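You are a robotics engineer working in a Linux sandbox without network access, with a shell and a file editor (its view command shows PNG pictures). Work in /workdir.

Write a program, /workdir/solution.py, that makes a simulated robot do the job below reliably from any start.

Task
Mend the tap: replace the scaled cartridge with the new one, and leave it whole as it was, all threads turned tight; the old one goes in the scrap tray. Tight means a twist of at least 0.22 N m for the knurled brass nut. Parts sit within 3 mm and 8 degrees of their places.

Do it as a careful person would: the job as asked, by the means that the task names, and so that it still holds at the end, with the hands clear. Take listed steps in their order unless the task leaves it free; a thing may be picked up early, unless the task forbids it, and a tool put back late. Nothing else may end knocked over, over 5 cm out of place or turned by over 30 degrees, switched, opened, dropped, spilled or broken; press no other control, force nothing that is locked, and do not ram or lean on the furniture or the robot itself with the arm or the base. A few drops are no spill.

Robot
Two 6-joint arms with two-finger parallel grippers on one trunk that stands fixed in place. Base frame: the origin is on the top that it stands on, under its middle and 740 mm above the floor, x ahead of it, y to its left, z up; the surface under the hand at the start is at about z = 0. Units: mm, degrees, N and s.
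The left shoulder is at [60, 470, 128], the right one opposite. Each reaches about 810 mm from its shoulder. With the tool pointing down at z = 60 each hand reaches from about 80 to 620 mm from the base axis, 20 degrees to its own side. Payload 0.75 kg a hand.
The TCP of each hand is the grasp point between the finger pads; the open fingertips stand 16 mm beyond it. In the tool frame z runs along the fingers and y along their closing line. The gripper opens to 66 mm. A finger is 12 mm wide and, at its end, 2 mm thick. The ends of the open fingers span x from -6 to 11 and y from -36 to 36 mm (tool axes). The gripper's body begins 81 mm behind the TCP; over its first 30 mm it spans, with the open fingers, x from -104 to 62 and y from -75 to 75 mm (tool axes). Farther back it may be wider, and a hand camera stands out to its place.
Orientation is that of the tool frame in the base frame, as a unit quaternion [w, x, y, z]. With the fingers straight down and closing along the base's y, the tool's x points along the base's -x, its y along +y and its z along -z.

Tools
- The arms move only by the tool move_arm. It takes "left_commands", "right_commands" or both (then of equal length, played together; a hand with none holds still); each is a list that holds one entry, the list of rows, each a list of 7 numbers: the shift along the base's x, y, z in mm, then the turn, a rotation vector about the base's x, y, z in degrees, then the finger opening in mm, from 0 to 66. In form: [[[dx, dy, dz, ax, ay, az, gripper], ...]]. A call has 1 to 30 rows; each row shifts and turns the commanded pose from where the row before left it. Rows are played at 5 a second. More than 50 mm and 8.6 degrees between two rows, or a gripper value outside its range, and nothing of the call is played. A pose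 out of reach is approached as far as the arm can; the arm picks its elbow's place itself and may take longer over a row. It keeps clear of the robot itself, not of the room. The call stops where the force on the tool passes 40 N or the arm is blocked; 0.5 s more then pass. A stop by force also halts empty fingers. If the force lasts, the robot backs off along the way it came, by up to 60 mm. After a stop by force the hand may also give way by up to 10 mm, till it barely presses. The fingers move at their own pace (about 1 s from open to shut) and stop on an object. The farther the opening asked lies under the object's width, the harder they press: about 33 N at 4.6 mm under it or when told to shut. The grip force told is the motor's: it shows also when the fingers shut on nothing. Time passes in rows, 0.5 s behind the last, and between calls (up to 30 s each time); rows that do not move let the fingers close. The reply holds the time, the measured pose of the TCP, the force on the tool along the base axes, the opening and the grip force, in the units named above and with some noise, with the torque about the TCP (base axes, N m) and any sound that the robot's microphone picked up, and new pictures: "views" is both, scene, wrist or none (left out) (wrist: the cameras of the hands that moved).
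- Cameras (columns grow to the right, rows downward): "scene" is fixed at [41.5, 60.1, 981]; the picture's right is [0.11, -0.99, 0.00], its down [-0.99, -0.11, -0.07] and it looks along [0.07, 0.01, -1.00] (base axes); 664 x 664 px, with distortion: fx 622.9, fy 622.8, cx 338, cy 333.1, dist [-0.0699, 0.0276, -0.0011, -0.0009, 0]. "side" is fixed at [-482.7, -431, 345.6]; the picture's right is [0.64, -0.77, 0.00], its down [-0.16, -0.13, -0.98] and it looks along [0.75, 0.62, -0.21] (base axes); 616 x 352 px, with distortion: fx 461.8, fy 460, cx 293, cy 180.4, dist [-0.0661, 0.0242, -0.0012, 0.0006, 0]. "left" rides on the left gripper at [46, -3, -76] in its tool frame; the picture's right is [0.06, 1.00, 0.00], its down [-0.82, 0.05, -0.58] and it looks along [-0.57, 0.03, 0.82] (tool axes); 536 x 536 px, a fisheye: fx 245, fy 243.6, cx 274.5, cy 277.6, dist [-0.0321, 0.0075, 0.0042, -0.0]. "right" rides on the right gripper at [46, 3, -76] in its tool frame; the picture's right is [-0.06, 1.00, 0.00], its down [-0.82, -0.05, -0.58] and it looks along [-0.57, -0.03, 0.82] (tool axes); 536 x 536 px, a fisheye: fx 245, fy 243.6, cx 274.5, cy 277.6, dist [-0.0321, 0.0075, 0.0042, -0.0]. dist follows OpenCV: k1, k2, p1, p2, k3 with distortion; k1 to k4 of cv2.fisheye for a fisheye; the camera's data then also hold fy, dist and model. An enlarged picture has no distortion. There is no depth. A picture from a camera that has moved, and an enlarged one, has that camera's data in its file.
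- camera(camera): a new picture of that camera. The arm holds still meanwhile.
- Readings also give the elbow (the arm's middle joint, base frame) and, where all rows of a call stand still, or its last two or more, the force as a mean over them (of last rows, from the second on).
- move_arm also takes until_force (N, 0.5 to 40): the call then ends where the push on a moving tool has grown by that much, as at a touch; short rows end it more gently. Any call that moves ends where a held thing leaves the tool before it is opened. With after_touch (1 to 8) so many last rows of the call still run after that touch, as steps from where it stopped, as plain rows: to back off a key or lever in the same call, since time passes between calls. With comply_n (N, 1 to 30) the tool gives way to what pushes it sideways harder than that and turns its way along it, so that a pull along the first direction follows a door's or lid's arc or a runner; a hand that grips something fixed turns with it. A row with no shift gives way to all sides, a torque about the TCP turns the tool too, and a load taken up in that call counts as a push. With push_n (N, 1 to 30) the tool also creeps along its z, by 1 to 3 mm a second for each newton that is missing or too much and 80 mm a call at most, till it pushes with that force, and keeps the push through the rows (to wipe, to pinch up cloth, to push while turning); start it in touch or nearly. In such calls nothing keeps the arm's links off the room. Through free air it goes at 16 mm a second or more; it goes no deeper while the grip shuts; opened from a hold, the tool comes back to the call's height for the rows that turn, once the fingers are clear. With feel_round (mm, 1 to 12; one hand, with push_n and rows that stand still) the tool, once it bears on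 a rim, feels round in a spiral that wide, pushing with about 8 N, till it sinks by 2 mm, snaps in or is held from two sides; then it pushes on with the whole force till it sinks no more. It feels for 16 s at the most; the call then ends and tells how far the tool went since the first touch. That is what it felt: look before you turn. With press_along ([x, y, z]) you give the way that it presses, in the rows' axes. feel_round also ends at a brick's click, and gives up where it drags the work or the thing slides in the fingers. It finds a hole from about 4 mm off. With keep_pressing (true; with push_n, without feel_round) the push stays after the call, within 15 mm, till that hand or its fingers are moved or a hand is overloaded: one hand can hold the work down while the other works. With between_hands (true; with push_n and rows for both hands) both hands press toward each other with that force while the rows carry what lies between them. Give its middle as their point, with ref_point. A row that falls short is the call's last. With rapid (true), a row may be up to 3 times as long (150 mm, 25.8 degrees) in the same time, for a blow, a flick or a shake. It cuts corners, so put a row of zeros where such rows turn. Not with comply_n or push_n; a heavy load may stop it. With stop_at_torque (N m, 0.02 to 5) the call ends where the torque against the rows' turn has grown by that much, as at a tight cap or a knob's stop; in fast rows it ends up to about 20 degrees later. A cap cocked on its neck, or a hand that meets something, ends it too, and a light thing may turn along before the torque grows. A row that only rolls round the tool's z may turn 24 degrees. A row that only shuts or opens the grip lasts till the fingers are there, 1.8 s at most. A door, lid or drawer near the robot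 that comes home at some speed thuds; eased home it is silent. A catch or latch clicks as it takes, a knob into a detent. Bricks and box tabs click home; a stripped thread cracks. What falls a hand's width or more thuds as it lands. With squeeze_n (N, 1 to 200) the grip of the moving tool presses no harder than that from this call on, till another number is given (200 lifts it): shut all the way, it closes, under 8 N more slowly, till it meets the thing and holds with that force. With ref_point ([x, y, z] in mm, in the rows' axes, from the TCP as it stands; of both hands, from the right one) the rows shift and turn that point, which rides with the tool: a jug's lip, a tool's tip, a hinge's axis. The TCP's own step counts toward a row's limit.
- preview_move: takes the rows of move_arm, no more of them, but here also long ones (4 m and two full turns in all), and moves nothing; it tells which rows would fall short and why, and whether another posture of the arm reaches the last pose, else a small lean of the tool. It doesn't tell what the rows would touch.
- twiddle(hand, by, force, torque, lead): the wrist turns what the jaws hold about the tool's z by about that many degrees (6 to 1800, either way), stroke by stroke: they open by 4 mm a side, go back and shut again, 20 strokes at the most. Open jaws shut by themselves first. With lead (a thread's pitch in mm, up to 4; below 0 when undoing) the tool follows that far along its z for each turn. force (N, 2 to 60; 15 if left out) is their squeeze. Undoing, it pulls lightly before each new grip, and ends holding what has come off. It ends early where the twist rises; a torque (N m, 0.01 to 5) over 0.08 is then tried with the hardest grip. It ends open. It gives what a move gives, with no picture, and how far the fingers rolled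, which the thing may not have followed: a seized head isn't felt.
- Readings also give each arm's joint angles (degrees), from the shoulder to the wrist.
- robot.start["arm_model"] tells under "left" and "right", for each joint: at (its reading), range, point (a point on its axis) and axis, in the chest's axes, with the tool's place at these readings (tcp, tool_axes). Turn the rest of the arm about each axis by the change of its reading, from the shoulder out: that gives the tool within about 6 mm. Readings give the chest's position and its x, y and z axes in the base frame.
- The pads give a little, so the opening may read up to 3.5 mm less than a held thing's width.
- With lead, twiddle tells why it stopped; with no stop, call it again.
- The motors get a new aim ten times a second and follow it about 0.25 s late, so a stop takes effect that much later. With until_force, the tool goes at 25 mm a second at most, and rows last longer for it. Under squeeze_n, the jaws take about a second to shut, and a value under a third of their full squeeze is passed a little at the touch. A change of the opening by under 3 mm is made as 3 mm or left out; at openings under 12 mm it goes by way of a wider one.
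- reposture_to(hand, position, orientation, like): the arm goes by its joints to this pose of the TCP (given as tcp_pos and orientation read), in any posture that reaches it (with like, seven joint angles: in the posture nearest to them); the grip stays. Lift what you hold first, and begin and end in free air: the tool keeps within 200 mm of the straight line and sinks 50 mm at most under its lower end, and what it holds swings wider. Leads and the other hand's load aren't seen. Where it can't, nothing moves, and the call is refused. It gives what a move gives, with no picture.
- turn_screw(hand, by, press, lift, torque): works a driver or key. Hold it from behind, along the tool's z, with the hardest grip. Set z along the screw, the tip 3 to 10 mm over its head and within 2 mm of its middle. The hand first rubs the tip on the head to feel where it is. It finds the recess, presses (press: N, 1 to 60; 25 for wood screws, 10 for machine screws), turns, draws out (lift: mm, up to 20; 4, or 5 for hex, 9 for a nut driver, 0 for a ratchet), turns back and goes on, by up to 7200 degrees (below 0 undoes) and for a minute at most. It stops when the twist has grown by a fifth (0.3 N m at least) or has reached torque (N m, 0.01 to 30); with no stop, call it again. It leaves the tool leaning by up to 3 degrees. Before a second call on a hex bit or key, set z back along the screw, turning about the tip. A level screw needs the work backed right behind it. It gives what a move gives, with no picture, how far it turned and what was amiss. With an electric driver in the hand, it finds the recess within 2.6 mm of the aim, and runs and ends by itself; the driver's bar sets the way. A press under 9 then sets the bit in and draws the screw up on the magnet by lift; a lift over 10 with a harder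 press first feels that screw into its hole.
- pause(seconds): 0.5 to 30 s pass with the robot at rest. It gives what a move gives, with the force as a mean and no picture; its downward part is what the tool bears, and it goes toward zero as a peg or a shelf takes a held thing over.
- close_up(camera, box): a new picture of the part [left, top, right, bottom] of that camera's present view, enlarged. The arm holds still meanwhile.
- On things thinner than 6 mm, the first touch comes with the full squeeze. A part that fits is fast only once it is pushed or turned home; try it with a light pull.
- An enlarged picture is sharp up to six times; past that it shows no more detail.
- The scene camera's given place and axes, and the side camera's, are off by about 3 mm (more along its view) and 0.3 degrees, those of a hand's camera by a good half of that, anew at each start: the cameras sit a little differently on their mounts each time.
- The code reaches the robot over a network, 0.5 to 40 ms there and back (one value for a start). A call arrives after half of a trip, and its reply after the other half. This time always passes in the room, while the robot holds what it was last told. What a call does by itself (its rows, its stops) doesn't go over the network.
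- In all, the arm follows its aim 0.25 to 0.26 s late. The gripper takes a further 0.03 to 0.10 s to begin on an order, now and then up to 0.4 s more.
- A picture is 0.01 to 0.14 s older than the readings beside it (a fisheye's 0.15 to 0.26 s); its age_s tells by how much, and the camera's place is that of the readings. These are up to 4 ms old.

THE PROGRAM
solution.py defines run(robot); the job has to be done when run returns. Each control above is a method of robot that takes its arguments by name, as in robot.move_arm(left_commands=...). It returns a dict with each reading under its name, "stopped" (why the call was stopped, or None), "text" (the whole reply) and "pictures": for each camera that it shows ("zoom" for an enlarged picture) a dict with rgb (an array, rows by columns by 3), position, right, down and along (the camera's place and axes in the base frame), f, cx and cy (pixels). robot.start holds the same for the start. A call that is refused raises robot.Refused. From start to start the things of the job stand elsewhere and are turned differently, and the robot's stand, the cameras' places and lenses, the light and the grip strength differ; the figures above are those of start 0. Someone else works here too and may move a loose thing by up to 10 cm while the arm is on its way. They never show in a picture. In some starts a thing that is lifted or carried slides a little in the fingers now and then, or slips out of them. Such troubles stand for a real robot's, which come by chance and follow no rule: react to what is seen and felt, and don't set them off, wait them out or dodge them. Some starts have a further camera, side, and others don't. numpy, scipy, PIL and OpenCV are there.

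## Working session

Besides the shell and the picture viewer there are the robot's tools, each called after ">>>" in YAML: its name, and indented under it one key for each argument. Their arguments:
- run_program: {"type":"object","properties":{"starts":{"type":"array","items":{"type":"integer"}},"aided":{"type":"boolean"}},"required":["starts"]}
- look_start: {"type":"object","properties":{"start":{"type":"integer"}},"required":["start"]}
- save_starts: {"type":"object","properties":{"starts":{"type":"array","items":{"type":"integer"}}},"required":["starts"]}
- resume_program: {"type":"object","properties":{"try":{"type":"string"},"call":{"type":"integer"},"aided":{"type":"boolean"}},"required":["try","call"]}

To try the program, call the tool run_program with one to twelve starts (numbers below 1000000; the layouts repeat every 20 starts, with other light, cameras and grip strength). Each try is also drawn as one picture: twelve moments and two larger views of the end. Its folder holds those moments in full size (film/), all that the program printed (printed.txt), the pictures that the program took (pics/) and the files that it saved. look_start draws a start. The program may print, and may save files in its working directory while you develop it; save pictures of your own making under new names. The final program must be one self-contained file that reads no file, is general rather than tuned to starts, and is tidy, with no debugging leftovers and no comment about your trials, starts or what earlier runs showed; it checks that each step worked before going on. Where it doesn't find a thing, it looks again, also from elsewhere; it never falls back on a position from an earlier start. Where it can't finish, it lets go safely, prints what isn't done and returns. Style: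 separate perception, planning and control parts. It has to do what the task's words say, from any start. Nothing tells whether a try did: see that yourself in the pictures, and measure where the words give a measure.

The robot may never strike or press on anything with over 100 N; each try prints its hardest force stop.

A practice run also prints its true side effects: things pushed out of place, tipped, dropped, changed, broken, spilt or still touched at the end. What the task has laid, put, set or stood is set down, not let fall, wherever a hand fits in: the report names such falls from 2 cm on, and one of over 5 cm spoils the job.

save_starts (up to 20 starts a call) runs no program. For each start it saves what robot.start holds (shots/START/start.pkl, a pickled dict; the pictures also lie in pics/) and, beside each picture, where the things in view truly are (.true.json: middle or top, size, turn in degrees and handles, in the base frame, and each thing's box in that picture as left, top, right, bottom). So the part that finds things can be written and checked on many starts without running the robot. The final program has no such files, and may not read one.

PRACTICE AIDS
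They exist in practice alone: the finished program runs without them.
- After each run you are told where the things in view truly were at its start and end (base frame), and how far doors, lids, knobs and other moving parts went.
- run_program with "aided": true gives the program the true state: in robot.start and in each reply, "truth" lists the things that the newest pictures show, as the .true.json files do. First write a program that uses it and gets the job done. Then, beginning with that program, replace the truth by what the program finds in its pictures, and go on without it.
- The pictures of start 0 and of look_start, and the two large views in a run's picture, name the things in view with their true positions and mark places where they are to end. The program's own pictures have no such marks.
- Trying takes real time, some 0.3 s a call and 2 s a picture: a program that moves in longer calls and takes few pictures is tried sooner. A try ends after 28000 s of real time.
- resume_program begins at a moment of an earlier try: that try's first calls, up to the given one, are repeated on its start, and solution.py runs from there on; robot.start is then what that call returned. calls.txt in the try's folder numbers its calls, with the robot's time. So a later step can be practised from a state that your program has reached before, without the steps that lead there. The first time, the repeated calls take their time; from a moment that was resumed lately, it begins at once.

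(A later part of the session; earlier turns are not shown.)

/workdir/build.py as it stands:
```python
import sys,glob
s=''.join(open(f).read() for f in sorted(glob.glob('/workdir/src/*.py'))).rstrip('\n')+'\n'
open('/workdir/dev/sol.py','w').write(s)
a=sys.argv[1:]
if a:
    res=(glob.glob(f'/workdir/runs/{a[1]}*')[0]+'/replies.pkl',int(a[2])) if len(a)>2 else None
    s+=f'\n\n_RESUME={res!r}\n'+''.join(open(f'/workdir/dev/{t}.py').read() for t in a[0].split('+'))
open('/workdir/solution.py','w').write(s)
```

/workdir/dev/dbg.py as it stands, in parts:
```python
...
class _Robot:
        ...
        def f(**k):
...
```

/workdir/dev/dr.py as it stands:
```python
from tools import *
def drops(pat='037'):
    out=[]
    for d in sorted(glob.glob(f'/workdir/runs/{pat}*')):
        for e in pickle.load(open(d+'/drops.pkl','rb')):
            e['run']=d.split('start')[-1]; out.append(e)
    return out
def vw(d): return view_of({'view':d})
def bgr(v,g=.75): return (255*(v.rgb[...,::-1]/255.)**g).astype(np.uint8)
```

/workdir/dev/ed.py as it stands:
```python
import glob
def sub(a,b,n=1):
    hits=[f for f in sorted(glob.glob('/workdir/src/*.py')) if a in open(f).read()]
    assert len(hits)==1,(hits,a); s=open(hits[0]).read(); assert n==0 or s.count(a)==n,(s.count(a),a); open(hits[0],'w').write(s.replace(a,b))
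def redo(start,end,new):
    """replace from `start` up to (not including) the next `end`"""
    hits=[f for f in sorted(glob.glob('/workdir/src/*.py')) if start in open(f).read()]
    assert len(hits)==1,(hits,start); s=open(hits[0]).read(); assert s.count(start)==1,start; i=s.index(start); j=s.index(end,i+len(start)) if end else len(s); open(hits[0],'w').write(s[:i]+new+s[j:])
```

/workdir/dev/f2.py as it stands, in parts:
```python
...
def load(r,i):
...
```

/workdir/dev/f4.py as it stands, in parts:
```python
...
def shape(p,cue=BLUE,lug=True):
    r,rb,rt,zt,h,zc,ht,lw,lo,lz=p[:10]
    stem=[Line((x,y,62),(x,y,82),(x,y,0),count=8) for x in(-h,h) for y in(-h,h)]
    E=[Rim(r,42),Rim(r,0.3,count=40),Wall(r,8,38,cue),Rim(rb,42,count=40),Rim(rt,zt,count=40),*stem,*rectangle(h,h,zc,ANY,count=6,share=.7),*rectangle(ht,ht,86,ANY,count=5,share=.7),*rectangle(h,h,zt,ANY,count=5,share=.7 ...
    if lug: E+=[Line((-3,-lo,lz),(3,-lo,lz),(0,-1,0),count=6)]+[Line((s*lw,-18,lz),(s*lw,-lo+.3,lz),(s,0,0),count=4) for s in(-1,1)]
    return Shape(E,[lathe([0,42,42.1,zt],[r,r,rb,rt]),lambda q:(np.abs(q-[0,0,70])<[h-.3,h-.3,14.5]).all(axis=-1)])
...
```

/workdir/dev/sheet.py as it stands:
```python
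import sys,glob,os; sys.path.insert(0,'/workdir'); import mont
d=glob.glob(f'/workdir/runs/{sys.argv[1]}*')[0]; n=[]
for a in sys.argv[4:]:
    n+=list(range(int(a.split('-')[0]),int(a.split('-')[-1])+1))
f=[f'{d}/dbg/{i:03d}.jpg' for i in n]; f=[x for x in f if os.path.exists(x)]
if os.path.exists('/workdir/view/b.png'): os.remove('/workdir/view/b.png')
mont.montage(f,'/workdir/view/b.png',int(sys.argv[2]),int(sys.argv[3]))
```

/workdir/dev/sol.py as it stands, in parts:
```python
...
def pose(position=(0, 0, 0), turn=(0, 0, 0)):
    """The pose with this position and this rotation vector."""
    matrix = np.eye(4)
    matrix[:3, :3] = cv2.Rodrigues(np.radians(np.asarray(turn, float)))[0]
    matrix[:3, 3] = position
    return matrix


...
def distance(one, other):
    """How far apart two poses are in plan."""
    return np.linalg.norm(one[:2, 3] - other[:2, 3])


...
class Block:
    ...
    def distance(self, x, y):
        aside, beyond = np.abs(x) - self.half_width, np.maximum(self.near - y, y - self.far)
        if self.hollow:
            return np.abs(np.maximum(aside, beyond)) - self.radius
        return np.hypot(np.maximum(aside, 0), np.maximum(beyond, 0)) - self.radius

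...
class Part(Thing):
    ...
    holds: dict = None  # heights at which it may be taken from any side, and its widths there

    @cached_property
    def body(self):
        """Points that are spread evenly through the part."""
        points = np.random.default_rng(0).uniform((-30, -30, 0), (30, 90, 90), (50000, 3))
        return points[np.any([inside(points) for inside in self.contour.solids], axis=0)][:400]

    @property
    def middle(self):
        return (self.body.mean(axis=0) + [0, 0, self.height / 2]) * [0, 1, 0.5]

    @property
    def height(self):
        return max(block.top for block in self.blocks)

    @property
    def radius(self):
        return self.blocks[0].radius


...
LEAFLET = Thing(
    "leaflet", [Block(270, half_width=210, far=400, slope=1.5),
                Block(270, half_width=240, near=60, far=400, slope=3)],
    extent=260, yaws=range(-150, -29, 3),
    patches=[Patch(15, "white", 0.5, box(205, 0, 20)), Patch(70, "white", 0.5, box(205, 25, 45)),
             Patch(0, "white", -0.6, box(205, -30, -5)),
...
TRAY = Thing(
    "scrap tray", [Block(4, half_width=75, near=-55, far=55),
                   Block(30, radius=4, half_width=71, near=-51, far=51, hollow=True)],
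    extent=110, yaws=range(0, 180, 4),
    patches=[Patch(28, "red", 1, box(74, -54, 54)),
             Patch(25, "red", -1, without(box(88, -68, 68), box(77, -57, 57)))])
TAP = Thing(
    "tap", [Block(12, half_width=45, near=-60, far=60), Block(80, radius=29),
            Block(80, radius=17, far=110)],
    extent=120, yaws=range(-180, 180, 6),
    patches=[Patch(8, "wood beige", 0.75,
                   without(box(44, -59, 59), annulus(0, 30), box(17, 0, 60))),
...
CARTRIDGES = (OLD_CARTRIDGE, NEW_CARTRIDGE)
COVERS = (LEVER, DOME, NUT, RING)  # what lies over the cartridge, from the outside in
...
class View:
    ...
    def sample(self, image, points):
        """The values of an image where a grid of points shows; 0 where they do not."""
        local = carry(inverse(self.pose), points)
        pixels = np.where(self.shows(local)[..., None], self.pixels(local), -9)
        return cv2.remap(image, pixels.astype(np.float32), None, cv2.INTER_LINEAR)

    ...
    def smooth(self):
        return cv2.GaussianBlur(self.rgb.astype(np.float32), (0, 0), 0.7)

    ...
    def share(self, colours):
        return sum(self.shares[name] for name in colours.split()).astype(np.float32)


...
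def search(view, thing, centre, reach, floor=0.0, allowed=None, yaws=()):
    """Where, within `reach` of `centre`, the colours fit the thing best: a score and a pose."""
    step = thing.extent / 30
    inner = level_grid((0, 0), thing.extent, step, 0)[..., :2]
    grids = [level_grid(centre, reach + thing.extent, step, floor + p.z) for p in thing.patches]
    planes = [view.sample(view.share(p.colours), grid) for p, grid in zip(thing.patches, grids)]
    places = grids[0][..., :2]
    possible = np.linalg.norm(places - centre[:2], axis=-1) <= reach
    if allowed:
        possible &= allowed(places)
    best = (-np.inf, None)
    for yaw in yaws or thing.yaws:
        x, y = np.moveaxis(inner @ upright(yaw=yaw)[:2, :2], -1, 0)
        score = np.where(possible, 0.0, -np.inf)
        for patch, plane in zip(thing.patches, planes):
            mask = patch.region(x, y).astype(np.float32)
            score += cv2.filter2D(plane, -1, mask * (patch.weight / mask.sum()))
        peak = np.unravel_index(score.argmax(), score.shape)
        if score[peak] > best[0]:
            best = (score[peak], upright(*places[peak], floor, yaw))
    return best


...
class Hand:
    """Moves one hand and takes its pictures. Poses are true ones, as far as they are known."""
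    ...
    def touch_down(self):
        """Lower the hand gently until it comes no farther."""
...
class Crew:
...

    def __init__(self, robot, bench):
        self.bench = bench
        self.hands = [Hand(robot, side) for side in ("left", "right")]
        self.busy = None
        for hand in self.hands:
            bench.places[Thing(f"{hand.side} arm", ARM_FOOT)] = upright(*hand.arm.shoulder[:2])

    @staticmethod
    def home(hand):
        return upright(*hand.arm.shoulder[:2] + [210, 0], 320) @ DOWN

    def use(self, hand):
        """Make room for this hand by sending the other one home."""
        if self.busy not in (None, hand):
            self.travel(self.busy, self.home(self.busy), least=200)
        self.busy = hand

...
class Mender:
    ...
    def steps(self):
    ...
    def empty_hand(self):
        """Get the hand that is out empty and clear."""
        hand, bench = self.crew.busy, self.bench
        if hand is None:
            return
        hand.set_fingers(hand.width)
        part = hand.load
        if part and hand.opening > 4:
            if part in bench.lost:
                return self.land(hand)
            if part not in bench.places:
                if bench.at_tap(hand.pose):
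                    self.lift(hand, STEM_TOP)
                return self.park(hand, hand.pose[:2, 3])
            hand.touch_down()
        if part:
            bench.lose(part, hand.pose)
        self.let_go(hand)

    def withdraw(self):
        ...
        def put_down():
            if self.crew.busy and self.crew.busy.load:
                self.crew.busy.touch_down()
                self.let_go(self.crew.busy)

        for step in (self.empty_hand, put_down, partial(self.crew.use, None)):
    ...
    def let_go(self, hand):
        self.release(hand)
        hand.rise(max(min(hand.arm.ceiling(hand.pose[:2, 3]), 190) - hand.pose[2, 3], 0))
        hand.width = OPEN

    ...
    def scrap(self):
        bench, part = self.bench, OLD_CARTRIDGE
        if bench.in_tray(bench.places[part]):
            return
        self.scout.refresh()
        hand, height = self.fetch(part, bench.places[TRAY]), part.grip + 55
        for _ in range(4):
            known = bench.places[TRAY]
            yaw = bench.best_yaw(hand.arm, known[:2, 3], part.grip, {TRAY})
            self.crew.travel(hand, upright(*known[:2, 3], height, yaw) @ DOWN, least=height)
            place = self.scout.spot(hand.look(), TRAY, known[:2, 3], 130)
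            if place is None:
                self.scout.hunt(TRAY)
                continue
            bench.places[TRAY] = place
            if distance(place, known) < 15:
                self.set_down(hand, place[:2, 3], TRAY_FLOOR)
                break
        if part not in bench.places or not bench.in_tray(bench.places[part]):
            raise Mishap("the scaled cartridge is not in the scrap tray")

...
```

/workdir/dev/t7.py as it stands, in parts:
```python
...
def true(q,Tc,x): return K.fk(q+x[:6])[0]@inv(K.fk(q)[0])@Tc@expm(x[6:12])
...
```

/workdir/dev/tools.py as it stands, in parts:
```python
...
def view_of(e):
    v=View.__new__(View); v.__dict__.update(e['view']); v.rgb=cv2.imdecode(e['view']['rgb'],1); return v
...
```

>>> run_program:
  starts: [101,92,27,83]

```text
start 101: the program ran to its end; ended at 652 s after 399 calls; force stops 0; side effects: none; picture: runs/051_start101/film.png
truly, at the start (base frame, mm): cartridge middle [251.0, -23.0, 43.0], turned 18.0 degrees; chrome dome cover middle [121.0, 0.0, 87.0], turned -180.0 degrees; chrome tap lever middle [121.0, 32.0, 135.0], turned 180.0 degrees; scrap tray top [68.0, -247.0, 4.0], turned -55.0 degrees; tap leaflet middle [428.0, 90.0, 133.0], turned -96.0 degrees; scrap tray middle [68.0, -247.0, 15.0], turned -55.0 degrees
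truly, at the end (base frame, mm): cartridge middle [121.0, -1.0, 91.0], turned -180.0 degrees; chrome dome cover middle [121.0, 0.0, 87.0], turned -178.0 degrees; chrome tap lever middle [121.0, 32.0, 135.0], turned 180.0 degrees; scaled cartridge middle [68.0, -250.0, 47.0], turned 178.0 degrees; scrap tray top [68.0, -247.0, 4.0], turned -55.0 degrees; scrap tray middle [68.0, -247.0, 15.0], turned -55.0 degrees
  lean {'lean': 40}
  the ring stood awkwardly and has been moved
The tap is mended.

start 92: the program ran to its end; ended at 702 s after 409 calls; force stops 0; side effects: none; picture: runs/051_start92/film.png
truly, at the start (base frame, mm): cartridge middle [285.0, 149.0, 43.0], turned -146.0 degrees; chrome dome cover middle [171.0, 100.0, 87.0], turned -180.0 degrees; chrome tap lever middle [171.0, 132.0, 135.0], turned 180.0 degrees; scrap tray top [112.0, -143.0, 4.0], turned -68.0 degrees; tap leaflet middle [468.0, 133.0, 133.0], turned -95.0 degrees
truly, at the end (base frame, mm): cartridge middle [171.0, 99.0, 91.0], turned -179.0 degrees; chrome dome cover middle [171.0, 100.0, 87.0], turned -146.0 degrees; chrome tap lever middle [170.0, 132.0, 135.0], turned -178.0 degrees; scaled cartridge middle [111.0, -146.0, 47.0], turned 171.0 degrees; scrap tray top [112.0, -143.0, 4.0], turned -68.0 degrees
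  lean {'lean': 20}
  the ring stood awkwardly and has been moved
  the dome cover does not stand where it was
The tap is mended.

start 27: the program ran to its end; ended at 582 s after 352 calls; force stops 0; side effects: none; picture: runs/051_start27/film.png
truly, at the start (base frame, mm): cartridge middle [194.0, -145.0, 43.0], turned 36.0 degrees; chrome dome cover middle [221.0, 0.0, 87.0], turned -180.0 degrees; chrome tap lever middle [221.0, 32.0, 135.0], turned -180.0 degrees; scrap tray top [224.0, -308.0, 4.0], turned -108.0 degrees; tap leaflet middle [441.0, 103.0, 133.0], turned -108.0 degrees; scrap tray middle [224.0, -308.0, 15.0], turned -108.0 degrees
truly, at the end (base frame, mm): cartridge middle [221.0, -1.0, 91.0], turned 179.0 degrees; chrome dome cover middle [221.0, 0.0, 87.0], turned 178.0 degrees; chrome tap lever middle [221.0, 32.0, 135.0], turned 179.0 degrees; scaled cartridge middle [222.0, -310.0, 47.0], turned 141.0 degrees; scrap tray top [224.0, -308.0, 4.0], turned -108.0 degrees; scrap tray middle [224.0, -308.0, 15.0], turned -108.0 degrees
  lean {'lean': 30}
  no hand can get at the ring
The tap is mended.

start 83: the program ran to its end; ended at 653 s after 399 calls; force stops 0; side effects: none; picture: runs/051_start83/film.png
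truly, at the start (base frame, mm): cartridge middle [189.0, -22.0, 43.0], turned 65.0 degrees; chrome dome cover middle [221.0, 100.0, 87.0], turned -180.0 degrees; chrome tap lever middle [221.0, 132.0, 135.0], turned -180.0 degrees; scrap tray top [258.0, -172.0, 4.0], turned -111.0 degrees; scrap tray middle [258.0, -172.0, 15.0], turned -111.0 degrees; tap leaflet middle [522.0, 313.0, 133.0], turned -108.0 degrees
truly, at the end (base frame, mm): cartridge middle [221.0, 99.0, 91.0], turned 179.0 degrees; chrome dome cover middle [221.0, 100.0, 87.0], turned 178.0 degrees; chrome tap lever middle [221.0, 132.0, 135.0], turned 180.0 degrees; scaled cartridge middle [259.0, -175.0, 47.0], turned 148.0 degrees; scrap tray top [258.0, -172.0, 4.0], turned -111.0 degrees; tap leaflet middle [522.0, 313.0, 133.0], turned -108.0 degrees; scrap tray middle [258.0, -172.0, 15.0], turned -111.0 degrees
  lean {'lean': 30}
  the ring stood awkwardly and has been moved
The tap is mended.
```

```bash
cd /workdir; python build.py dbg; rm -rf src_v51; cp -r src src_v51; df -h . | tail -1
```

```text
/dev/vda        252G   13G   69G  16% /
```

>>> run_program:
  starts: [104,105,106,107,108,109,110,111,112,113,114,115]

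```text
start 104: the program ran to its end; ended at 641 s after 405 calls; force stops 0; side effects: none; picture: runs/052_start104/film.png
truly, at the start (base frame, mm): cartridge middle [280.0, -47.0, 43.0], turned -145.0 degrees; chrome dome cover middle [221.0, 50.0, 87.0], turned -180.0 degrees; chrome tap lever middle [221.0, 82.0, 135.0], turned -180.0 degrees; scrap tray top [211.0, -273.0, 4.0], turned -92.0 degrees; tap leaflet middle [439.0, 258.0, 133.0], turned -83.0 degrees; scrap tray middle [211.0, -273.0, 15.0], turned -92.0 degrees
truly, at the end (base frame, mm): cartridge middle [221.0, 49.0, 91.0], turned 180.0 degrees; chrome dome cover middle [221.0, 50.0, 87.0], turned 175.0 degrees; chrome tap lever middle [220.0, 82.0, 135.0], turned -179.0 degrees; scaled cartridge middle [211.0, -277.0, 47.0], turned 141.0 degrees; scrap tray top [211.0, -273.0, 4.0], turned -92.0 degrees; tap leaflet middle [439.0, 258.0, 133.0], turned -83.0 degrees; scrap tray middle [211.0, -273.0, 15.0], turned -92.0 degrees
The tap is mended.

start 105: the program ran to its end; ended at 279 s after 185 calls; force stops 0; side effects: tap cartridge old is still touched; picture: runs/052_start105/film.png
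truly, at the start (base frame, mm): cartridge middle [119.0, -29.0, 43.0], turned -45.0 degrees; chrome dome cover middle [271.0, 100.0, 87.0], turned -180.0 degrees; chrome tap lever middle [271.0, 132.0, 135.0], turned -180.0 degrees; scrap tray top [377.0, -146.0, 4.0], turned -125.0 degrees; tap leaflet middle [487.0, 310.0, 133.0], turned -99.0 degrees; scrap tray middle [377.0, -146.0, 15.0], turned -125.0 degrees
truly, at the end (base frame, mm): cartridge middle [119.0, -29.0, 43.0], turned -45.0 degrees; red clamp ring middle [204.0, 254.0, 4.0], turned -130.0 degrees; knurled brass nut middle [40.0, 199.0, 16.0], turned -110.0 degrees; chrome dome cover middle [279.0, 320.0, 29.0], turned -150.0 degrees; chrome tap lever middle [130.0, 149.0, 18.0], turned 160.0 degrees; scaled cartridge middle [268.0, -473.0, 284.0], turned 90.0 degrees; scrap tray top [377.0, -146.0, 4.0], turned -125.0 degrees; tap leaflet middle [487.0, 310.0, 133.0], turned -99.0 degrees
  the left arm stopped: stopped in row 7 (left hand): the held thing left the tool; the commanded pose is now the measured one
  the scaled cartridge is not in the scrap tray
Traceback (most recent call last):
  File "solution.py", line 2368, in run
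  File "solution.py", line 2259, in run
  File "solution.py", line 1890, in attempt
  File "solution.py", line 2159, in scrap
KeyError: <<run_path>.Part object at 0x7f0b58d84640>

start 106: the program ran to its end; ended at 569 s after 357 calls; force stops 0; side effects: none; picture: runs/052_start106/film.png
truly, at the start (base frame, mm): cartridge middle [158.0, -1.0, 43.0], turned -128.0 degrees; chrome dome cover middle [121.0, 100.0, 87.0], turned -180.0 degrees; chrome tap lever middle [121.0, 132.0, 135.0], turned 180.0 degrees; scrap tray top [123.0, -162.0, 4.0], turned -89.0 degrees; tap leaflet middle [460.0, 332.0, 133.0], turned -69.0 degrees
truly, at the end (base frame, mm): cartridge middle [121.0, 99.0, 91.0], turned -180.0 degrees; chrome dome cover middle [121.0, 100.0, 87.0], turned -178.0 degrees; chrome tap lever middle [120.0, 132.0, 135.0], turned -179.0 degrees; scaled cartridge middle [120.0, -166.0, 47.0], turned 171.0 degrees; scrap tray top [123.0, -162.0, 4.0], turned -89.0 degrees; tap leaflet middle [460.0, 332.0, 133.0], turned -69.0 degrees
The tap is mended.

start 107: the program ran to its end; ended at 611 s after 369 calls; force stops 0; side effects: none; picture: runs/052_start107/film.png
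truly, at the start (base frame, mm): cartridge middle [194.0, -145.0, 43.0], turned 36.0 degrees; chrome dome cover middle [221.0, 0.0, 87.0], turned -180.0 degrees; chrome tap lever middle [221.0, 32.0, 135.0], turned -180.0 degrees; scrap tray top [224.0, -308.0, 4.0], turned -108.0 degrees; tap leaflet middle [441.0, 103.0, 133.0], turned -108.0 degrees; scrap tray middle [224.0, -308.0, 15.0], turned -108.0 degrees
truly, at the end (base frame, mm): cartridge middle [221.0, -1.0, 91.0], turned 179.0 degrees; chrome dome cover middle [221.0, 0.0, 87.0], turned 177.0 degrees; chrome tap lever middle [220.0, 32.0, 135.0], turned -178.0 degrees; scaled cartridge middle [222.0, -310.0, 47.0], turned 141.0 degrees; scrap tray top [224.0, -308.0, 4.0], turned -108.0 degrees; scrap tray middle [224.0, -308.0, 15.0], turned -108.0 degrees
The tap is mended.

start 108: the program ran to its end; ended at 593 s after 372 calls; force stops 0; side effects: none; picture: runs/052_start108/film.png
truly, at the start (base frame, mm): cartridge middle [149.0, 88.0, 43.0], turned -117.0 degrees; chrome dome cover middle [271.0, 100.0, 87.0], turned -180.0 degrees; chrome tap lever middle [271.0, 132.0, 135.0], turned -180.0 degrees; scrap tray top [267.0, -133.0, 4.0], turned -81.0 degrees; tap leaflet middle [495.0, 309.0, 133.0], turned -90.0 degrees; scrap tray middle [267.0, -133.0, 15.0], turned -81.0 degrees
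truly, at the end (base frame, mm): cartridge middle [271.0, 99.0, 91.0], turned -180.0 degrees; chrome dome cover middle [271.0, 100.0, 87.0], turned -178.0 degrees; chrome tap lever middle [270.0, 132.0, 135.0], turned -178.0 degrees; scaled cartridge middle [265.0, -133.0, 47.0], turned 151.0 degrees; scrap tray top [267.0, -133.0, 4.0], turned -81.0 degrees; tap leaflet middle [495.0, 309.0, 133.0], turned -90.0 degrees
The tap is mended.

start 109: the program ran to its end; ended at 627 s after 389 calls; force stops 0; side effects: none; picture: runs/052_start109/film.png
truly, at the start (base frame, mm): cartridge middle [207.0, 20.0, 43.0], turned 7.0 degrees; chrome dome cover middle [271.0, 100.0, 87.0], turned -180.0 degrees; chrome tap lever middle [271.0, 132.0, 135.0], turned 180.0 degrees; scrap tray top [349.0, -110.0, 4.0], turned 83.0 degrees; scrap tray middle [349.0, -110.0, 15.0], turned 83.0 degrees; tap leaflet middle [609.0, 193.0, 133.0], turned -96.0 degrees
truly, at the end (base frame, mm): cartridge middle [271.0, 99.0, 91.0], turned 178.0 degrees; chrome dome cover middle [271.0, 100.0, 87.0], turned 180.0 degrees; chrome tap lever middle [271.0, 132.0, 135.0], turned 180.0 degrees; scaled cartridge middle [349.0, -111.0, 47.0], turned 141.0 degrees; scrap tray top [349.0, -110.0, 4.0], turned 83.0 degrees
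The tap is mended.

start 110: the program ran to its end; ended at 604 s after 370 calls; force stops 0; side effects: none; picture: runs/052_start110/film.png
truly, at the start (base frame, mm): cartridge middle [302.0, 137.0, 43.0], turned 23.0 degrees; chrome dome cover middle [171.0, 100.0, 87.0], turned -180.0 degrees; chrome tap lever middle [171.0, 132.0, 135.0], turned 180.0 degrees; scrap tray top [116.0, -171.0, 4.0], turned 125.0 degrees; tap leaflet middle [464.0, 115.0, 133.0], turned -90.0 degrees
truly, at the end (base frame, mm): cartridge middle [171.0, 99.0, 91.0], turned 177.0 degrees; chrome dome cover middle [171.0, 100.0, 87.0], turned -169.0 degrees; chrome tap lever middle [170.0, 132.0, 135.0], turned -180.0 degrees; scaled cartridge middle [114.0, -172.0, 47.0], turned 170.0 degrees; scrap tray top [116.0, -171.0, 4.0], turned 125.0 degrees
The tap is mended.

start 111: the program ran to its end; ended at 724 s after 434 calls; force stops 0; side effects: none; picture: runs/052_start111/film.png
truly, at the start (base frame, mm): cartridge middle [5.0, -92.0, 43.0], turned 13.0 degrees; chrome dome cover middle [171.0, 50.0, 87.0], turned -180.0 degrees; chrome tap lever middle [171.0, 82.0, 135.0], turned 180.0 degrees; scrap tray top [276.0, -134.0, 4.0], turned -55.0 degrees; tap leaflet middle [446.0, 267.0, 133.0], turned -82.0 degrees; scrap tray middle [276.0, -134.0, 15.0], turned -55.0 degrees
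truly, at the end (base frame, mm): cartridge middle [171.0, 49.0, 91.0], turned -180.0 degrees; chrome dome cover middle [171.0, 50.0, 87.0], turned -177.0 degrees; chrome tap lever middle [170.0, 82.0, 135.0], turned -178.0 degrees; scaled cartridge middle [276.0, -136.0, 47.0], turned 150.0 degrees; scrap tray top [276.0, -134.0, 4.0], turned -55.0 degrees; tap leaflet middle [446.0, 267.0, 133.0], turned -82.0 degrees
  the new cartridge stood awkwardly and has been moved
The tap is mended.

start 112: the program ran to its end; ended at 579 s after 365 calls; force stops 0; side effects: none; picture: runs/052_start112/film.png
truly, at the start (base frame, mm): cartridge middle [285.0, 149.0, 43.0], turned -146.0 degrees; chrome dome cover middle [171.0, 100.0, 87.0], turned -180.0 degrees; chrome tap lever middle [171.0, 132.0, 135.0], turned 180.0 degrees; scrap tray top [112.0, -143.0, 4.0], turned -68.0 degrees; tap leaflet middle [468.0, 133.0, 133.0], turned -95.0 degrees
truly, at the end (base frame, mm): cartridge middle [171.0, 99.0, 91.0], turned 180.0 degrees; chrome dome cover middle [171.0, 100.0, 87.0], turned 178.0 degrees; chrome tap lever middle [171.0, 132.0, 135.0], turned 180.0 degrees; scaled cartridge middle [109.0, -145.0, 47.0], turned 170.0 degrees; scrap tray top [112.0, -143.0, 4.0], turned -68.0 degrees; tap leaflet middle [468.0, 133.0, 133.0], turned -95.0 degrees
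The tap is mended.

start 113: the program ran to its end; ended at 587 s after 371 calls; force stops 0; side effects: none; picture: runs/052_start113/film.png
truly, at the start (base frame, mm): cartridge middle [174.0, 118.0, 43.0], turned 171.0 degrees; chrome dome cover middle [271.0, 100.0, 87.0], turned -180.0 degrees; chrome tap lever middle [271.0, 132.0, 135.0], turned 180.0 degrees; scrap tray top [288.0, -104.0, 4.0], turned 24.0 degrees; scrap tray middle [288.0, -104.0, 15.0], turned 24.0 degrees; tap leaflet middle [507.0, 155.0, 133.0], turned -90.0 degrees
truly, at the end (base frame, mm): cartridge middle [271.0, 99.0, 91.0], turned -178.0 degrees; chrome dome cover middle [271.0, 100.0, 87.0], turned 179.0 degrees; chrome tap lever middle [271.0, 132.0, 135.0], turned -180.0 degrees; scaled cartridge middle [285.0, -106.0, 47.0], turned 150.0 degrees; scrap tray top [288.0, -104.0, 4.0], turned 24.0 degrees
The tap is mended.

start 114: the program ran to its end; ended at 564 s after 356 calls; force stops 0; side effects: none; picture: runs/052_start114/film.png
truly, at the start (base frame, mm): cartridge middle [385.0, -82.0, 43.0], turned -154.0 degrees; chrome dome cover middle [271.0, 0.0, 87.0], turned -180.0 degrees; chrome tap lever middle [271.0, 32.0, 135.0], turned 180.0 degrees; scrap tray top [249.0, -162.0, 4.0], turned 5.0 degrees; scrap tray middle [249.0, -162.0, 15.0], turned 5.0 degrees; tap leaflet middle [528.0, 210.0, 133.0], turned -88.0 degrees
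truly, at the end (base frame, mm): cartridge middle [271.0, -1.0, 91.0], turned 180.0 degrees; chrome dome cover middle [271.0, 0.0, 87.0], turned 170.0 degrees; chrome tap lever middle [270.0, 32.0, 135.0], turned -178.0 degrees; scaled cartridge middle [249.0, -164.0, 47.0], turned 150.0 degrees; scrap tray top [249.0, -162.0, 4.0], turned 5.0 degrees; tap leaflet middle [528.0, 210.0, 133.0], turned -88.0 degrees; scrap tray middle [249.0, -162.0, 15.0], turned 5.0 degrees
The tap is mended.

start 115: the program ran to its end; ended at 559 s after 351 calls; force stops 0; side effects: none; picture: runs/052_start115/film.png
truly, at the start (base frame, mm): cartridge middle [106.0, -45.0, 43.0], turned 159.0 degrees; chrome dome cover middle [221.0, 50.0, 87.0], turned -180.0 degrees; chrome tap lever middle [221.0, 82.0, 135.0], turned 180.0 degrees; scrap tray top [276.0, -107.0, 4.0], turned -94.0 degrees; scrap tray middle [276.0, -107.0, 15.0], turned -94.0 degrees; tap leaflet middle [463.0, 78.0, 133.0], turned -89.0 degrees
truly, at the end (base frame, mm): cartridge middle [221.0, 48.0, 91.0], turned -179.0 degrees; chrome dome cover middle [221.0, 50.0, 87.0], turned 178.0 degrees; chrome tap lever middle [222.0, 82.0, 136.0], turned 179.0 degrees; scaled cartridge middle [273.0, -109.0, 47.0], turned 150.0 degrees; scrap tray top [276.0, -107.0, 4.0], turned -94.0 degrees
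The tap is mended.
```

```bash
cd /workdir; sed -n '/^put the scaled/,$p' runs/052_start105/log.txt | cut -c1-190; python dev/sum.py 052
```

```text
put the scaled cartridge into the scrap tray
   #36 t197 search scrap tray (radial,130) s0.98 [ 374.3 -139.3    0. ] y56.0 t0.0
   #37 t197 search new cartridge (radial,130) s0.88 [115.6 -25.2   0. ] y-0.0 t0.0
   #38 t203 match scaled cartridge s0.74 [270.4 101.7  48.4] y-0.3 t0.1 d[ 0.4  0.2 -0.6  0.1 -0.  -0.2]
    c130 settle x1 [269.  100.6 168.5] y-91 o31.7 M0.03 miss [ 1.5  1.1 -0.5  0.1  0.1  0.2]
    c132 settle x1 [270.5 101.7 128.5] y-91 o31.7 M0.03 miss [-0.1 -0.1  0.5  0.2  0.3  0.5]
    c133 set_fingers[0.0] x1 [270.2 102.4 127.4] y-91 o7.9 M0.07 under [270.3 102.3  46.4]
    c134 t209.7 !! stopped in row 7 (left hand): the held thing left the tool; the commanded pose is now the measured one / None {}
  the left arm stopped: stopped in row 7 (left hand): the held thing left the tool; the commanded pose is now the measured one
    c135 set_fingers[0.0] x1 [271.4 101.8 175. ] y-91 o0.0 M0.00 under [271.6 101.8  94. ]
    c137 set_fingers[20.0] x1 [270.6 102.5 175.5] y-91 o19.9 M-0.02 under [270.4 102.5  94.5]
   #39 t216 match scaled cartridge s0.73 [270.2 101.5  49. ] y-0.9 t0.2 d[-0.4  0.4  1.   0.1  0.1 -1. ]
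   #40 t216 search scrap tray (radial,130) s0.98 [ 374.3 -139.3    0. ] y56.0 t0.0
   #41 t216 search new cartridge (radial,130) s0.89 [115.6 -25.2   0. ] y-0.0 t0.0
   #42 t218 match scaled cartridge s0.73 [270.4 101.5  48.2] y-1.3 t0.1 d[ 0.2 -0.  -0.8  0.1 -0.  -0.3]
    c145 settle x2 [269.9 100.4 167. ] y-92 o31.9 M0.07 miss [ 0.5  1.1  1.  -0.3 -0.   0.4]
    c147 settle x1 [269.4 102.  128.6] y-92 o31.9 M-0.01 miss [ 1.  -0.5  0.4 -0.1  0.1  0.5]
    c148 set_fingers[0.0] x1 [269.2 101.4 128. ] y-92 o7.9 M0.02 under [269.  101.7  47. ]
   #43 t227 search scrap tray (radial,130) s0.98 [ 374.3 -139.3    0. ] y56.0 t0.0
   #44 t227 search new cartridge (radial,130) s0.89 [115.6 -25.2   0. ] y-0.0 t0.0
   #45 t230 match scaled cartridge s0.78 [239.1 -40.8  24. ] y-10.3 t1.0 d[ 0.6 -2.4  2.2 -1.1 -0.5 -0.2]
    c155 touch_down x2 [240.5 -42.9  79.7] y-100 o7.9 M0.03 under [240.9 -45.1   0.9]
    c157 set_fingers[27.9] x1 [239.7 -42.3  78.9] y-100 o28.1 M0.02 under [239.7 -44.    0.2]
   #46 t240 search scaled cartridge (None,25) s0.82 [240.9 -42.3   0. ] y-0.0 t0.0
   #47 t240 match scaled cartridge s0.78 [240.7 -42.9   0.6] y-10.4 t0.2 d[-0.  -0.6  0.6 -0.2 -0.  -0. ]
   #48 t240 match scaled cartridge s0.79 [240.7 -42.9   0.6] y-9.5 t0.2 d[ -0.3  -0.5   0.6  -0.2   0.1 -29.1]
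   #49 t240 match scaled cartridge s0.78 [240.7 -42.9   0.6] y-11.5 t0.2 d[ 0.3 -0.6  0.6 -0.2 -0.1 28.9]
   #50 t254 match FINGERS s0.91 [0.7 0.4 1.1] y-0.1 t0.1 d[ 0.7  0.4  1.1  0.1 -0.  -0.1]
   #51 t254 search tap (fisheye,80) s0.87 [286.6  81.    0. ] y-0.0 t0.0
   #52 t254 match BOARD s0.91 [285.   85.6  -5.5] y-4.3 t3.7 d[-1.6  4.6 -5.5 -3.4 -1.3 -4.3]
   #53 t254 match tap s0.72 [285.3  85.7  -7. ] y-4.2 t2.5 d[ 0.3  0.2 -1.5  1.   0.6  0.1]
   cal [-0.2 -1.4  1.7  1.6 -2.  -3.9] [-0.4  1.3 -0.5] [-0.  -0.1 -0. ] [270.6 101.    0. ] y0.0 t0.0 res [-0.  -0.3 -0.1] 0.3
   #54 t256 match tap s0.66 [270.8  98.6  -1.2] y-0.2 t0.5 d[ 0.2 -2.5 -1.2 -0.5 -0.1 -0.2]
   cal [-0.2 -0.9  0.6  1.5 -1.3 -4. ] [-0.4  1.3 -0.5] [ 0.1 -0.3 -0.1] [270.6 101.    0. ] y0.0 t0.0 res [-0.3 -0.5  0. ] 0.7
   #55 t259 search scaled cartridge (None,25) s0.85 [242.1 -45.7   0.6] y-0.0 t0.0
   #56 t259 match scaled cartridge s0.70 [242.3 -44.5   1.2] y-9.7 t0.2 d[-0.1  1.3  0.6  0.2  0.1 -0.2]
   #57 t259 match scaled cartridge s0.55 [241.9 -44.3   1.1] y4.6 t1.0 d[  0.3   1.4   0.5   0.6   0.7 -16. ]
   #58 t259 match scaled cartridge s0.69 [242.3 -44.5   1.3] y-11.1 t0.2 d[-0.6  1.   0.7  0.1  0.1 28.3]
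    c170 settle x0 [241.  -43.9 121.1] y80 o31.9 M-0.06 miss [ 1.3 -0.5  0.1 -0.   0.2 -0. ]
    c173 settle x2 [242.9 -44.1  83.1] y80 o31.9 M0.04 miss [-0.6 -0.4 -0.9  0.1 -0.4  0.2]
    c174 set_fingers[0.0] x1 [243.  -44.   83.1] y80 o7.9 M0.00 under [242.8 -44.3   2.1]
   #59 t268 search scrap tray (fisheye,130) s0.64 [ 370.7 -154.     0. ] y56.0 t0.0
   #60 t270 search scrap tray (fisheye,130) s0.57 [ 370.7 -172.3    0. ] y136.0 t0.0
   #61 t272 search scrap tray (fisheye,130) s0.50 [ 352.3 -168.7    0. ] y124.0 t0.0
   #62 t273 search scrap tray (fisheye,130) s0.40 [ 345.  -168.7    0. ] y148.0 t0.0
   #63 t279 search scrap tray (radial,420) s0.98 [ 374.3 -139.3    0. ] y56.0 t0.0
  the scaled cartridge is not in the scrap tray
Traceback (most recent call last):
  File "solution.py", line 2368, in run
    try: _run(_Robot(robot))
         ~~~~^^^^^^^^^^^^^^^
  File "solution.py", line 2259, in run
    mender.attempt(step)
    ~~~~~~~~~~~~~~^^^^^^
  File "solution.py", line 1890, in attempt
    return step()
  File "solution.py", line 2159, in scrap
    if bench.in_tray(bench.places[part]):
                     ~~~~~~~~~~~~^^^^^^
KeyError: <<run_path>.Part object at 0x7f0b58d84640>
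052_start104 stirs {'+lever': 1} | The tap is mended.
052_start105 stirs {} | KeyError: <<run_path>.Part object at 0x7f0b58d84640>
      [scrap] c134 t209.7 !! stopped in row 7 LEFT / None {}
      [scrap] the scaled cartridge is not in the scrap tray
      [Traceb] File "solution.py", line 2368, in run
      [Traceb] File "solution.py", line 2259, in run
      [Traceb] File "solution.py", line 1890, in attempt
      [Traceb] File "solution.py", line 2159, in scrap
052_start106 stirs {'+domec': 1} | The tap is mended.
052_start107 stirs {'+nut': 1, '+domec': 1, '+lever': 1} | The tap is mended.
052_start108 stirs {'+domec': 1, '+lever': 1} | The tap is mended.
052_start109 stirs {'+newca': 1, '+ring': 1, '+nut': 1, '+lever': 1} | The tap is mended.
052_start110 stirs {'+ring': 1, '+lever': 1} | The tap is mended.
052_start111 stirs {'+newca': 1, '+domec': 1, '+lever': 1} | The tap is mended.
      [+newca] c182 t286 !! swing_in right [  7.4 -92.3  35.8] y-105 lean20
      [+newca] c197 t316 !! swing_in right [ 121.1 -140.1   35.7] y-0 lean19 left1
      [+newca] the new cartridge stood awkwardly and has been moved
      [+newca] #60 t354 !! likeness new cartridge at [ 131.3 -134.3   20. ] s0.24 mid[ 126.8 -141.8   34. ] t1
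052_start112 stirs {} | The tap is mended.
052_start113 stirs {'+newca': 2, '+lever': 1} | The tap is mended.
052_start114 stirs {'+domec': 1} | The tap is mended.
052_start115 stirs {} | The tap is mended.
```

```bash
cd /workdir; python dev/sheet.py 052_start105 3 520 59 60 61 62 63; grep -h "search scrap tray (fisheye" runs/05[0-2]*/log.txt runs/04[0-6]*/log.txt | awk '{print $7}' | sort | uniq -c | tr '\n' ' '
```

```text
      1 s0.40       1 s0.48       1 s0.50       1 s0.51       1 s0.54       1 s0.56       1 s0.57       1 s0.61       2 s0.64       3 s0.65       6 s0.67       6 s0.68      12 s0.69       4 s0.70       6 s0.71       8 s0.72       6 s0.73       5 s0.74       1 s0.75       1 s0.77       1 s0.80       1 s0.85       1 s0.93       1 s0.94       1 s0.97 
```

View /workdir/view/b.png

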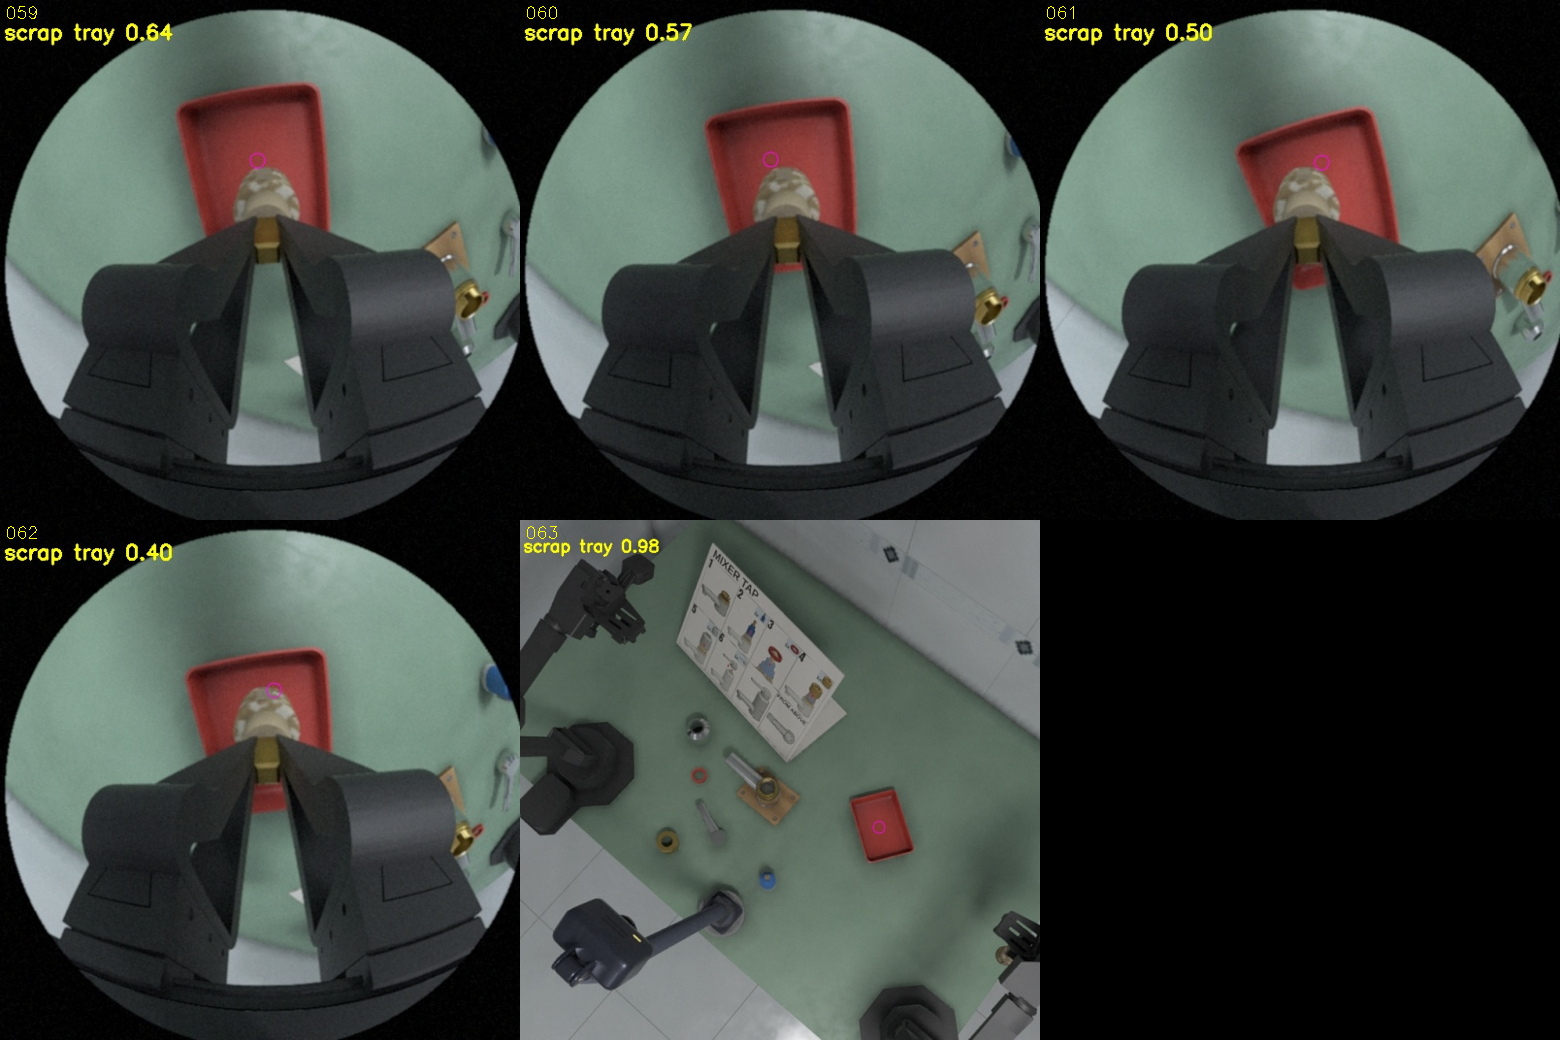

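```bash
cd /workdir/dev; cat > e.py <<'E'
from ed import *
sub('''    planes = [view.sample(view.share(p.colours), grid) for p, grid in zip(thing.patches, grids)]
''','''    planes = [view.sample(np.dstack([view.share(p.colours), np.ones_like(view.smooth[..., 0])]), grid)
              for p, grid in zip(thing.patches, grids)]
''')
sub('''            score += cv2.filter2D(plane, -1, mask * (patch.weight / mask.sum()))
''','''            coloured, shown = cv2.split(cv2.filter2D(plane, -1, mask / mask.sum()))
            score += patch.weight * coloured / np.maximum(shown, 0.6)
''')
sub('''    """Where, within `reach` of `centre`, the colours fit the thing best: a score and a pose."""
''','''    """Where, within `reach` of `centre`, the colours fit the thing best: a score and a pose.

    A little of the thing may be out of sight without loss of score.
    """
''')
E
python e.py; cd ..; python build.py dbg; cd dev; cat > t13.py <<'E'
from dr import *
from multiprocessing import Pool
TH={t.name:t for t in (LEAFLET,TAP,TRAY,*COVERS,*CARTRIDGES)}
def one(d):
    try: L=pickle.load(open(d+'/log.pkl','rb'))
    except Exception: return []
    i=int(d.split('start')[-1])%20; TT=json.load(open(f'/workdir/shots/{i}/pics/000_scene.true.json'))['things']; tr=[x for x in TT if 'tray' in x['name']][0]
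    out=[];first=set()
    for e in L:
        if e['kind']!='search' or e['pose'] is None: continue
        v=view_of(e); key=(e['name'],v.lens)
        if v.lens=='radial' and key in first and e['score']>.45: continue
        first.add(key)
        s,p=search(v,TH[e['name']],np.array(e['centre']),e['reach'],floor=e['pose'][2,3],yaws=list(range(-36,37,6)) if key==('tap','fisheye') else ())
        out.append((d.split('/')[-1],e['n'],*key,e['score'],s,np.linalg.norm((p-e['pose'])[:2,3]),np.linalg.norm(e['pose'][:2,3]-tr['top'][:2]),np.linalg.norm(p[:2,3]-tr['top'][:2])))
    return out
R=sum(Pool(2).map(one,sorted(glob.glob('/workdir/runs/05[0-2]*')+glob.glob('/workdir/runs/04[1-5]*')),1),[]); pickle.dump(R,open('t13.pkl','wb'))
import collections
G=collections.defaultdict(list)
for r in R: G[r[2:4]].append(r)
for k,rs in G.items():
    A=np.array([r[4:] for r in rs]); ok=A[:,0]>.45
    print(k,len(rs),'min old/new %.2f %.2f'%(A[ok,0].min(),A[ok,1].min()),'unfound',(~ok).sum(),'max new %.2f'%(A[~ok,1].max() if (~ok).any() else 0),'shift',np.sort(A[ok,2])[-4:].round(0))
    if k==('scrap tray','fisheye'): print('   err old',np.sort(A[:,3])[-10:].round(0),'new',np.sort(A[:,4])[-10:].round(0),np.median(A[:,3:],0))
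E
time python t13.py
```

```text
('leaflet', 'radial') 63 min old/new 0.75 0.75 unfound 0 max new 0.00 shift [0. 0. 0. 0.]
('tap', 'radial') 63 min old/new 0.65 0.68 unfound 0 max new 0.00 shift [4. 4. 4. 6.]
('scrap tray', 'radial') 63 min old/new 0.80 0.80 unfound 0 max new 0.00 shift [0. 0. 0. 0.]
('new cartridge', 'radial') 125 min old/new 0.71 0.71 unfound 62 max new 0.44 shift [0. 0. 0. 0.]
('tap', 'fisheye') 118 min old/new 0.57 0.61 unfound 0 max new 0.00 shift [4. 4. 6. 6.]
('lever', None) 109 min old/new 0.67 0.67 unfound 2 max new 0.36 shift [0. 3. 3. 3.]
('dome cover', None) 104 min old/new 0.57 0.57 unfound 2 max new 0.06 shift [0. 0. 0. 0.]
('nut', None) 100 min old/new 0.50 0.50 unfound 1 max new 0.44 shift [0. 0. 0. 0.]
('ring', None) 114 min old/new 0.64 0.64 unfound 2 max new 0.04 shift [0. 0. 0. 0.]
('scaled cartridge', None) 123 min old/new 0.76 0.76 unfound 0 max new 0.00 shift [0. 0. 1. 1.]
('scrap tray', 'fisheye') 51 min old/new 0.50 0.73 unfound 1 max new 0.65 shift [ 8.  8. 26. 31.]
   err old [ 9. 10. 10. 11. 11. 11. 14. 27. 33. 39.] new [ 6.  7.  8.  8.  9.  9. 10. 10. 11. 11.] [6.23 4.12]
('new cartridge', None) 135 min old/new 0.76 0.76 unfound 0 max new 0.00 shift [0. 0. 0. 0.]
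('lever', 'fisheye') 62 min old/new 0.54 0.52 unfound 0 max new 0.00 shift [433. 433. 480. 651.]
('new cartridge', 'fisheye') 1 min old/new 0.80 0.80 unfound 0 max new 0.00 shift [0.]
real	4m55.435s
user	9m17.062s
sys	0m22.471s
```

```bash
cd /workdir/dev; cat > e.py <<'E'
from ed import *
sub('''    planes = [view.sample(np.dstack([view.share(p.colours), np.ones_like(view.smooth[..., 0])]), grid)
              for p, grid in zip(thing.patches, grids)]
''','''    whole = np.ones(view.rgb.shape[:2], np.float32)
    planes = [view.sample(np.dstack([view.share(patch.colours), whole]), grid)
              for patch, grid in zip(thing.patches, grids)]
''')
sub('''            if distance(place, known) < 15:''','''            if distance(place, known) < 20:''')
sub('''    @staticmethod
    def home(hand):''','''    @property
    def engaged(self):
        """The hand that holds a part, or else the one that is out."""
        return next((hand for hand in self.hands if hand.load), self.busy)

    @staticmethod
    def home(hand):''')
sub('''        """Get the hand that is out empty and clear."""
        hand, bench = self.crew.busy, self.bench
''','''        """Get the hand that is at work empty and clear."""
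        hand, bench = self.crew.engaged, self.bench
''')
sub('''            if self.crew.busy and self.crew.busy.load:
                self.crew.busy.touch_down()
                self.let_go(self.crew.busy)
''','''            for hand in self.crew.hands:
                if hand.load:
                    hand.touch_down()
                    self.let_go(hand)
''')
E
python e.py; cd ..; python build.py dbg; awk 'length>100' src/*.py; grep -n "places\[" src/g*.py | wc -l
```

```text
39
```

```bash
cd /workdir/dev; cat > ex29.py <<'E'

# practice only: make moves stop short and looks fail at random, to exercise the recovery code
_FZ={}
_send=Hand.send
def _fsend(self,steps,**o):
    rng=_FZ.setdefault('rng',np.random.default_rng(int(self.lens.rgb.astype(int).sum())))
    moving=np.abs(np.array(steps)).max()>0
    if moving and _sys._getframe(1).f_code.co_name=='play' and rng.random()<.02:
        _send(self,steps[:rng.integers(1,len(steps)+1)],**o); f=_sys._getframe(2); n=[]
        while f and len(n)<7: n.append(f.f_code.co_name); f=f.f_back
        return 'FUZZ '+'<'.join(x for x in n if x not in('g','follow','attempt','run'))
    return _send(self,steps,**o)
Hand.send=_fsend
_look=Hand.look
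def _flook(self,*a,**k):
    v=_look(self,*a,**k)
    if 'rng' in _FZ and _FZ['rng'].random()<.04 and _sys._getframe(1).f_code.co_name!='survey':
        v.rgb=np.full_like(v.rgb,60); print('  FUZZ blank picture in',_sys._getframe(1).f_code.co_name)
    return v
Hand.look=_flook
E
cd ..; python build.py dbg+ex29
```

```text
(no output)
```

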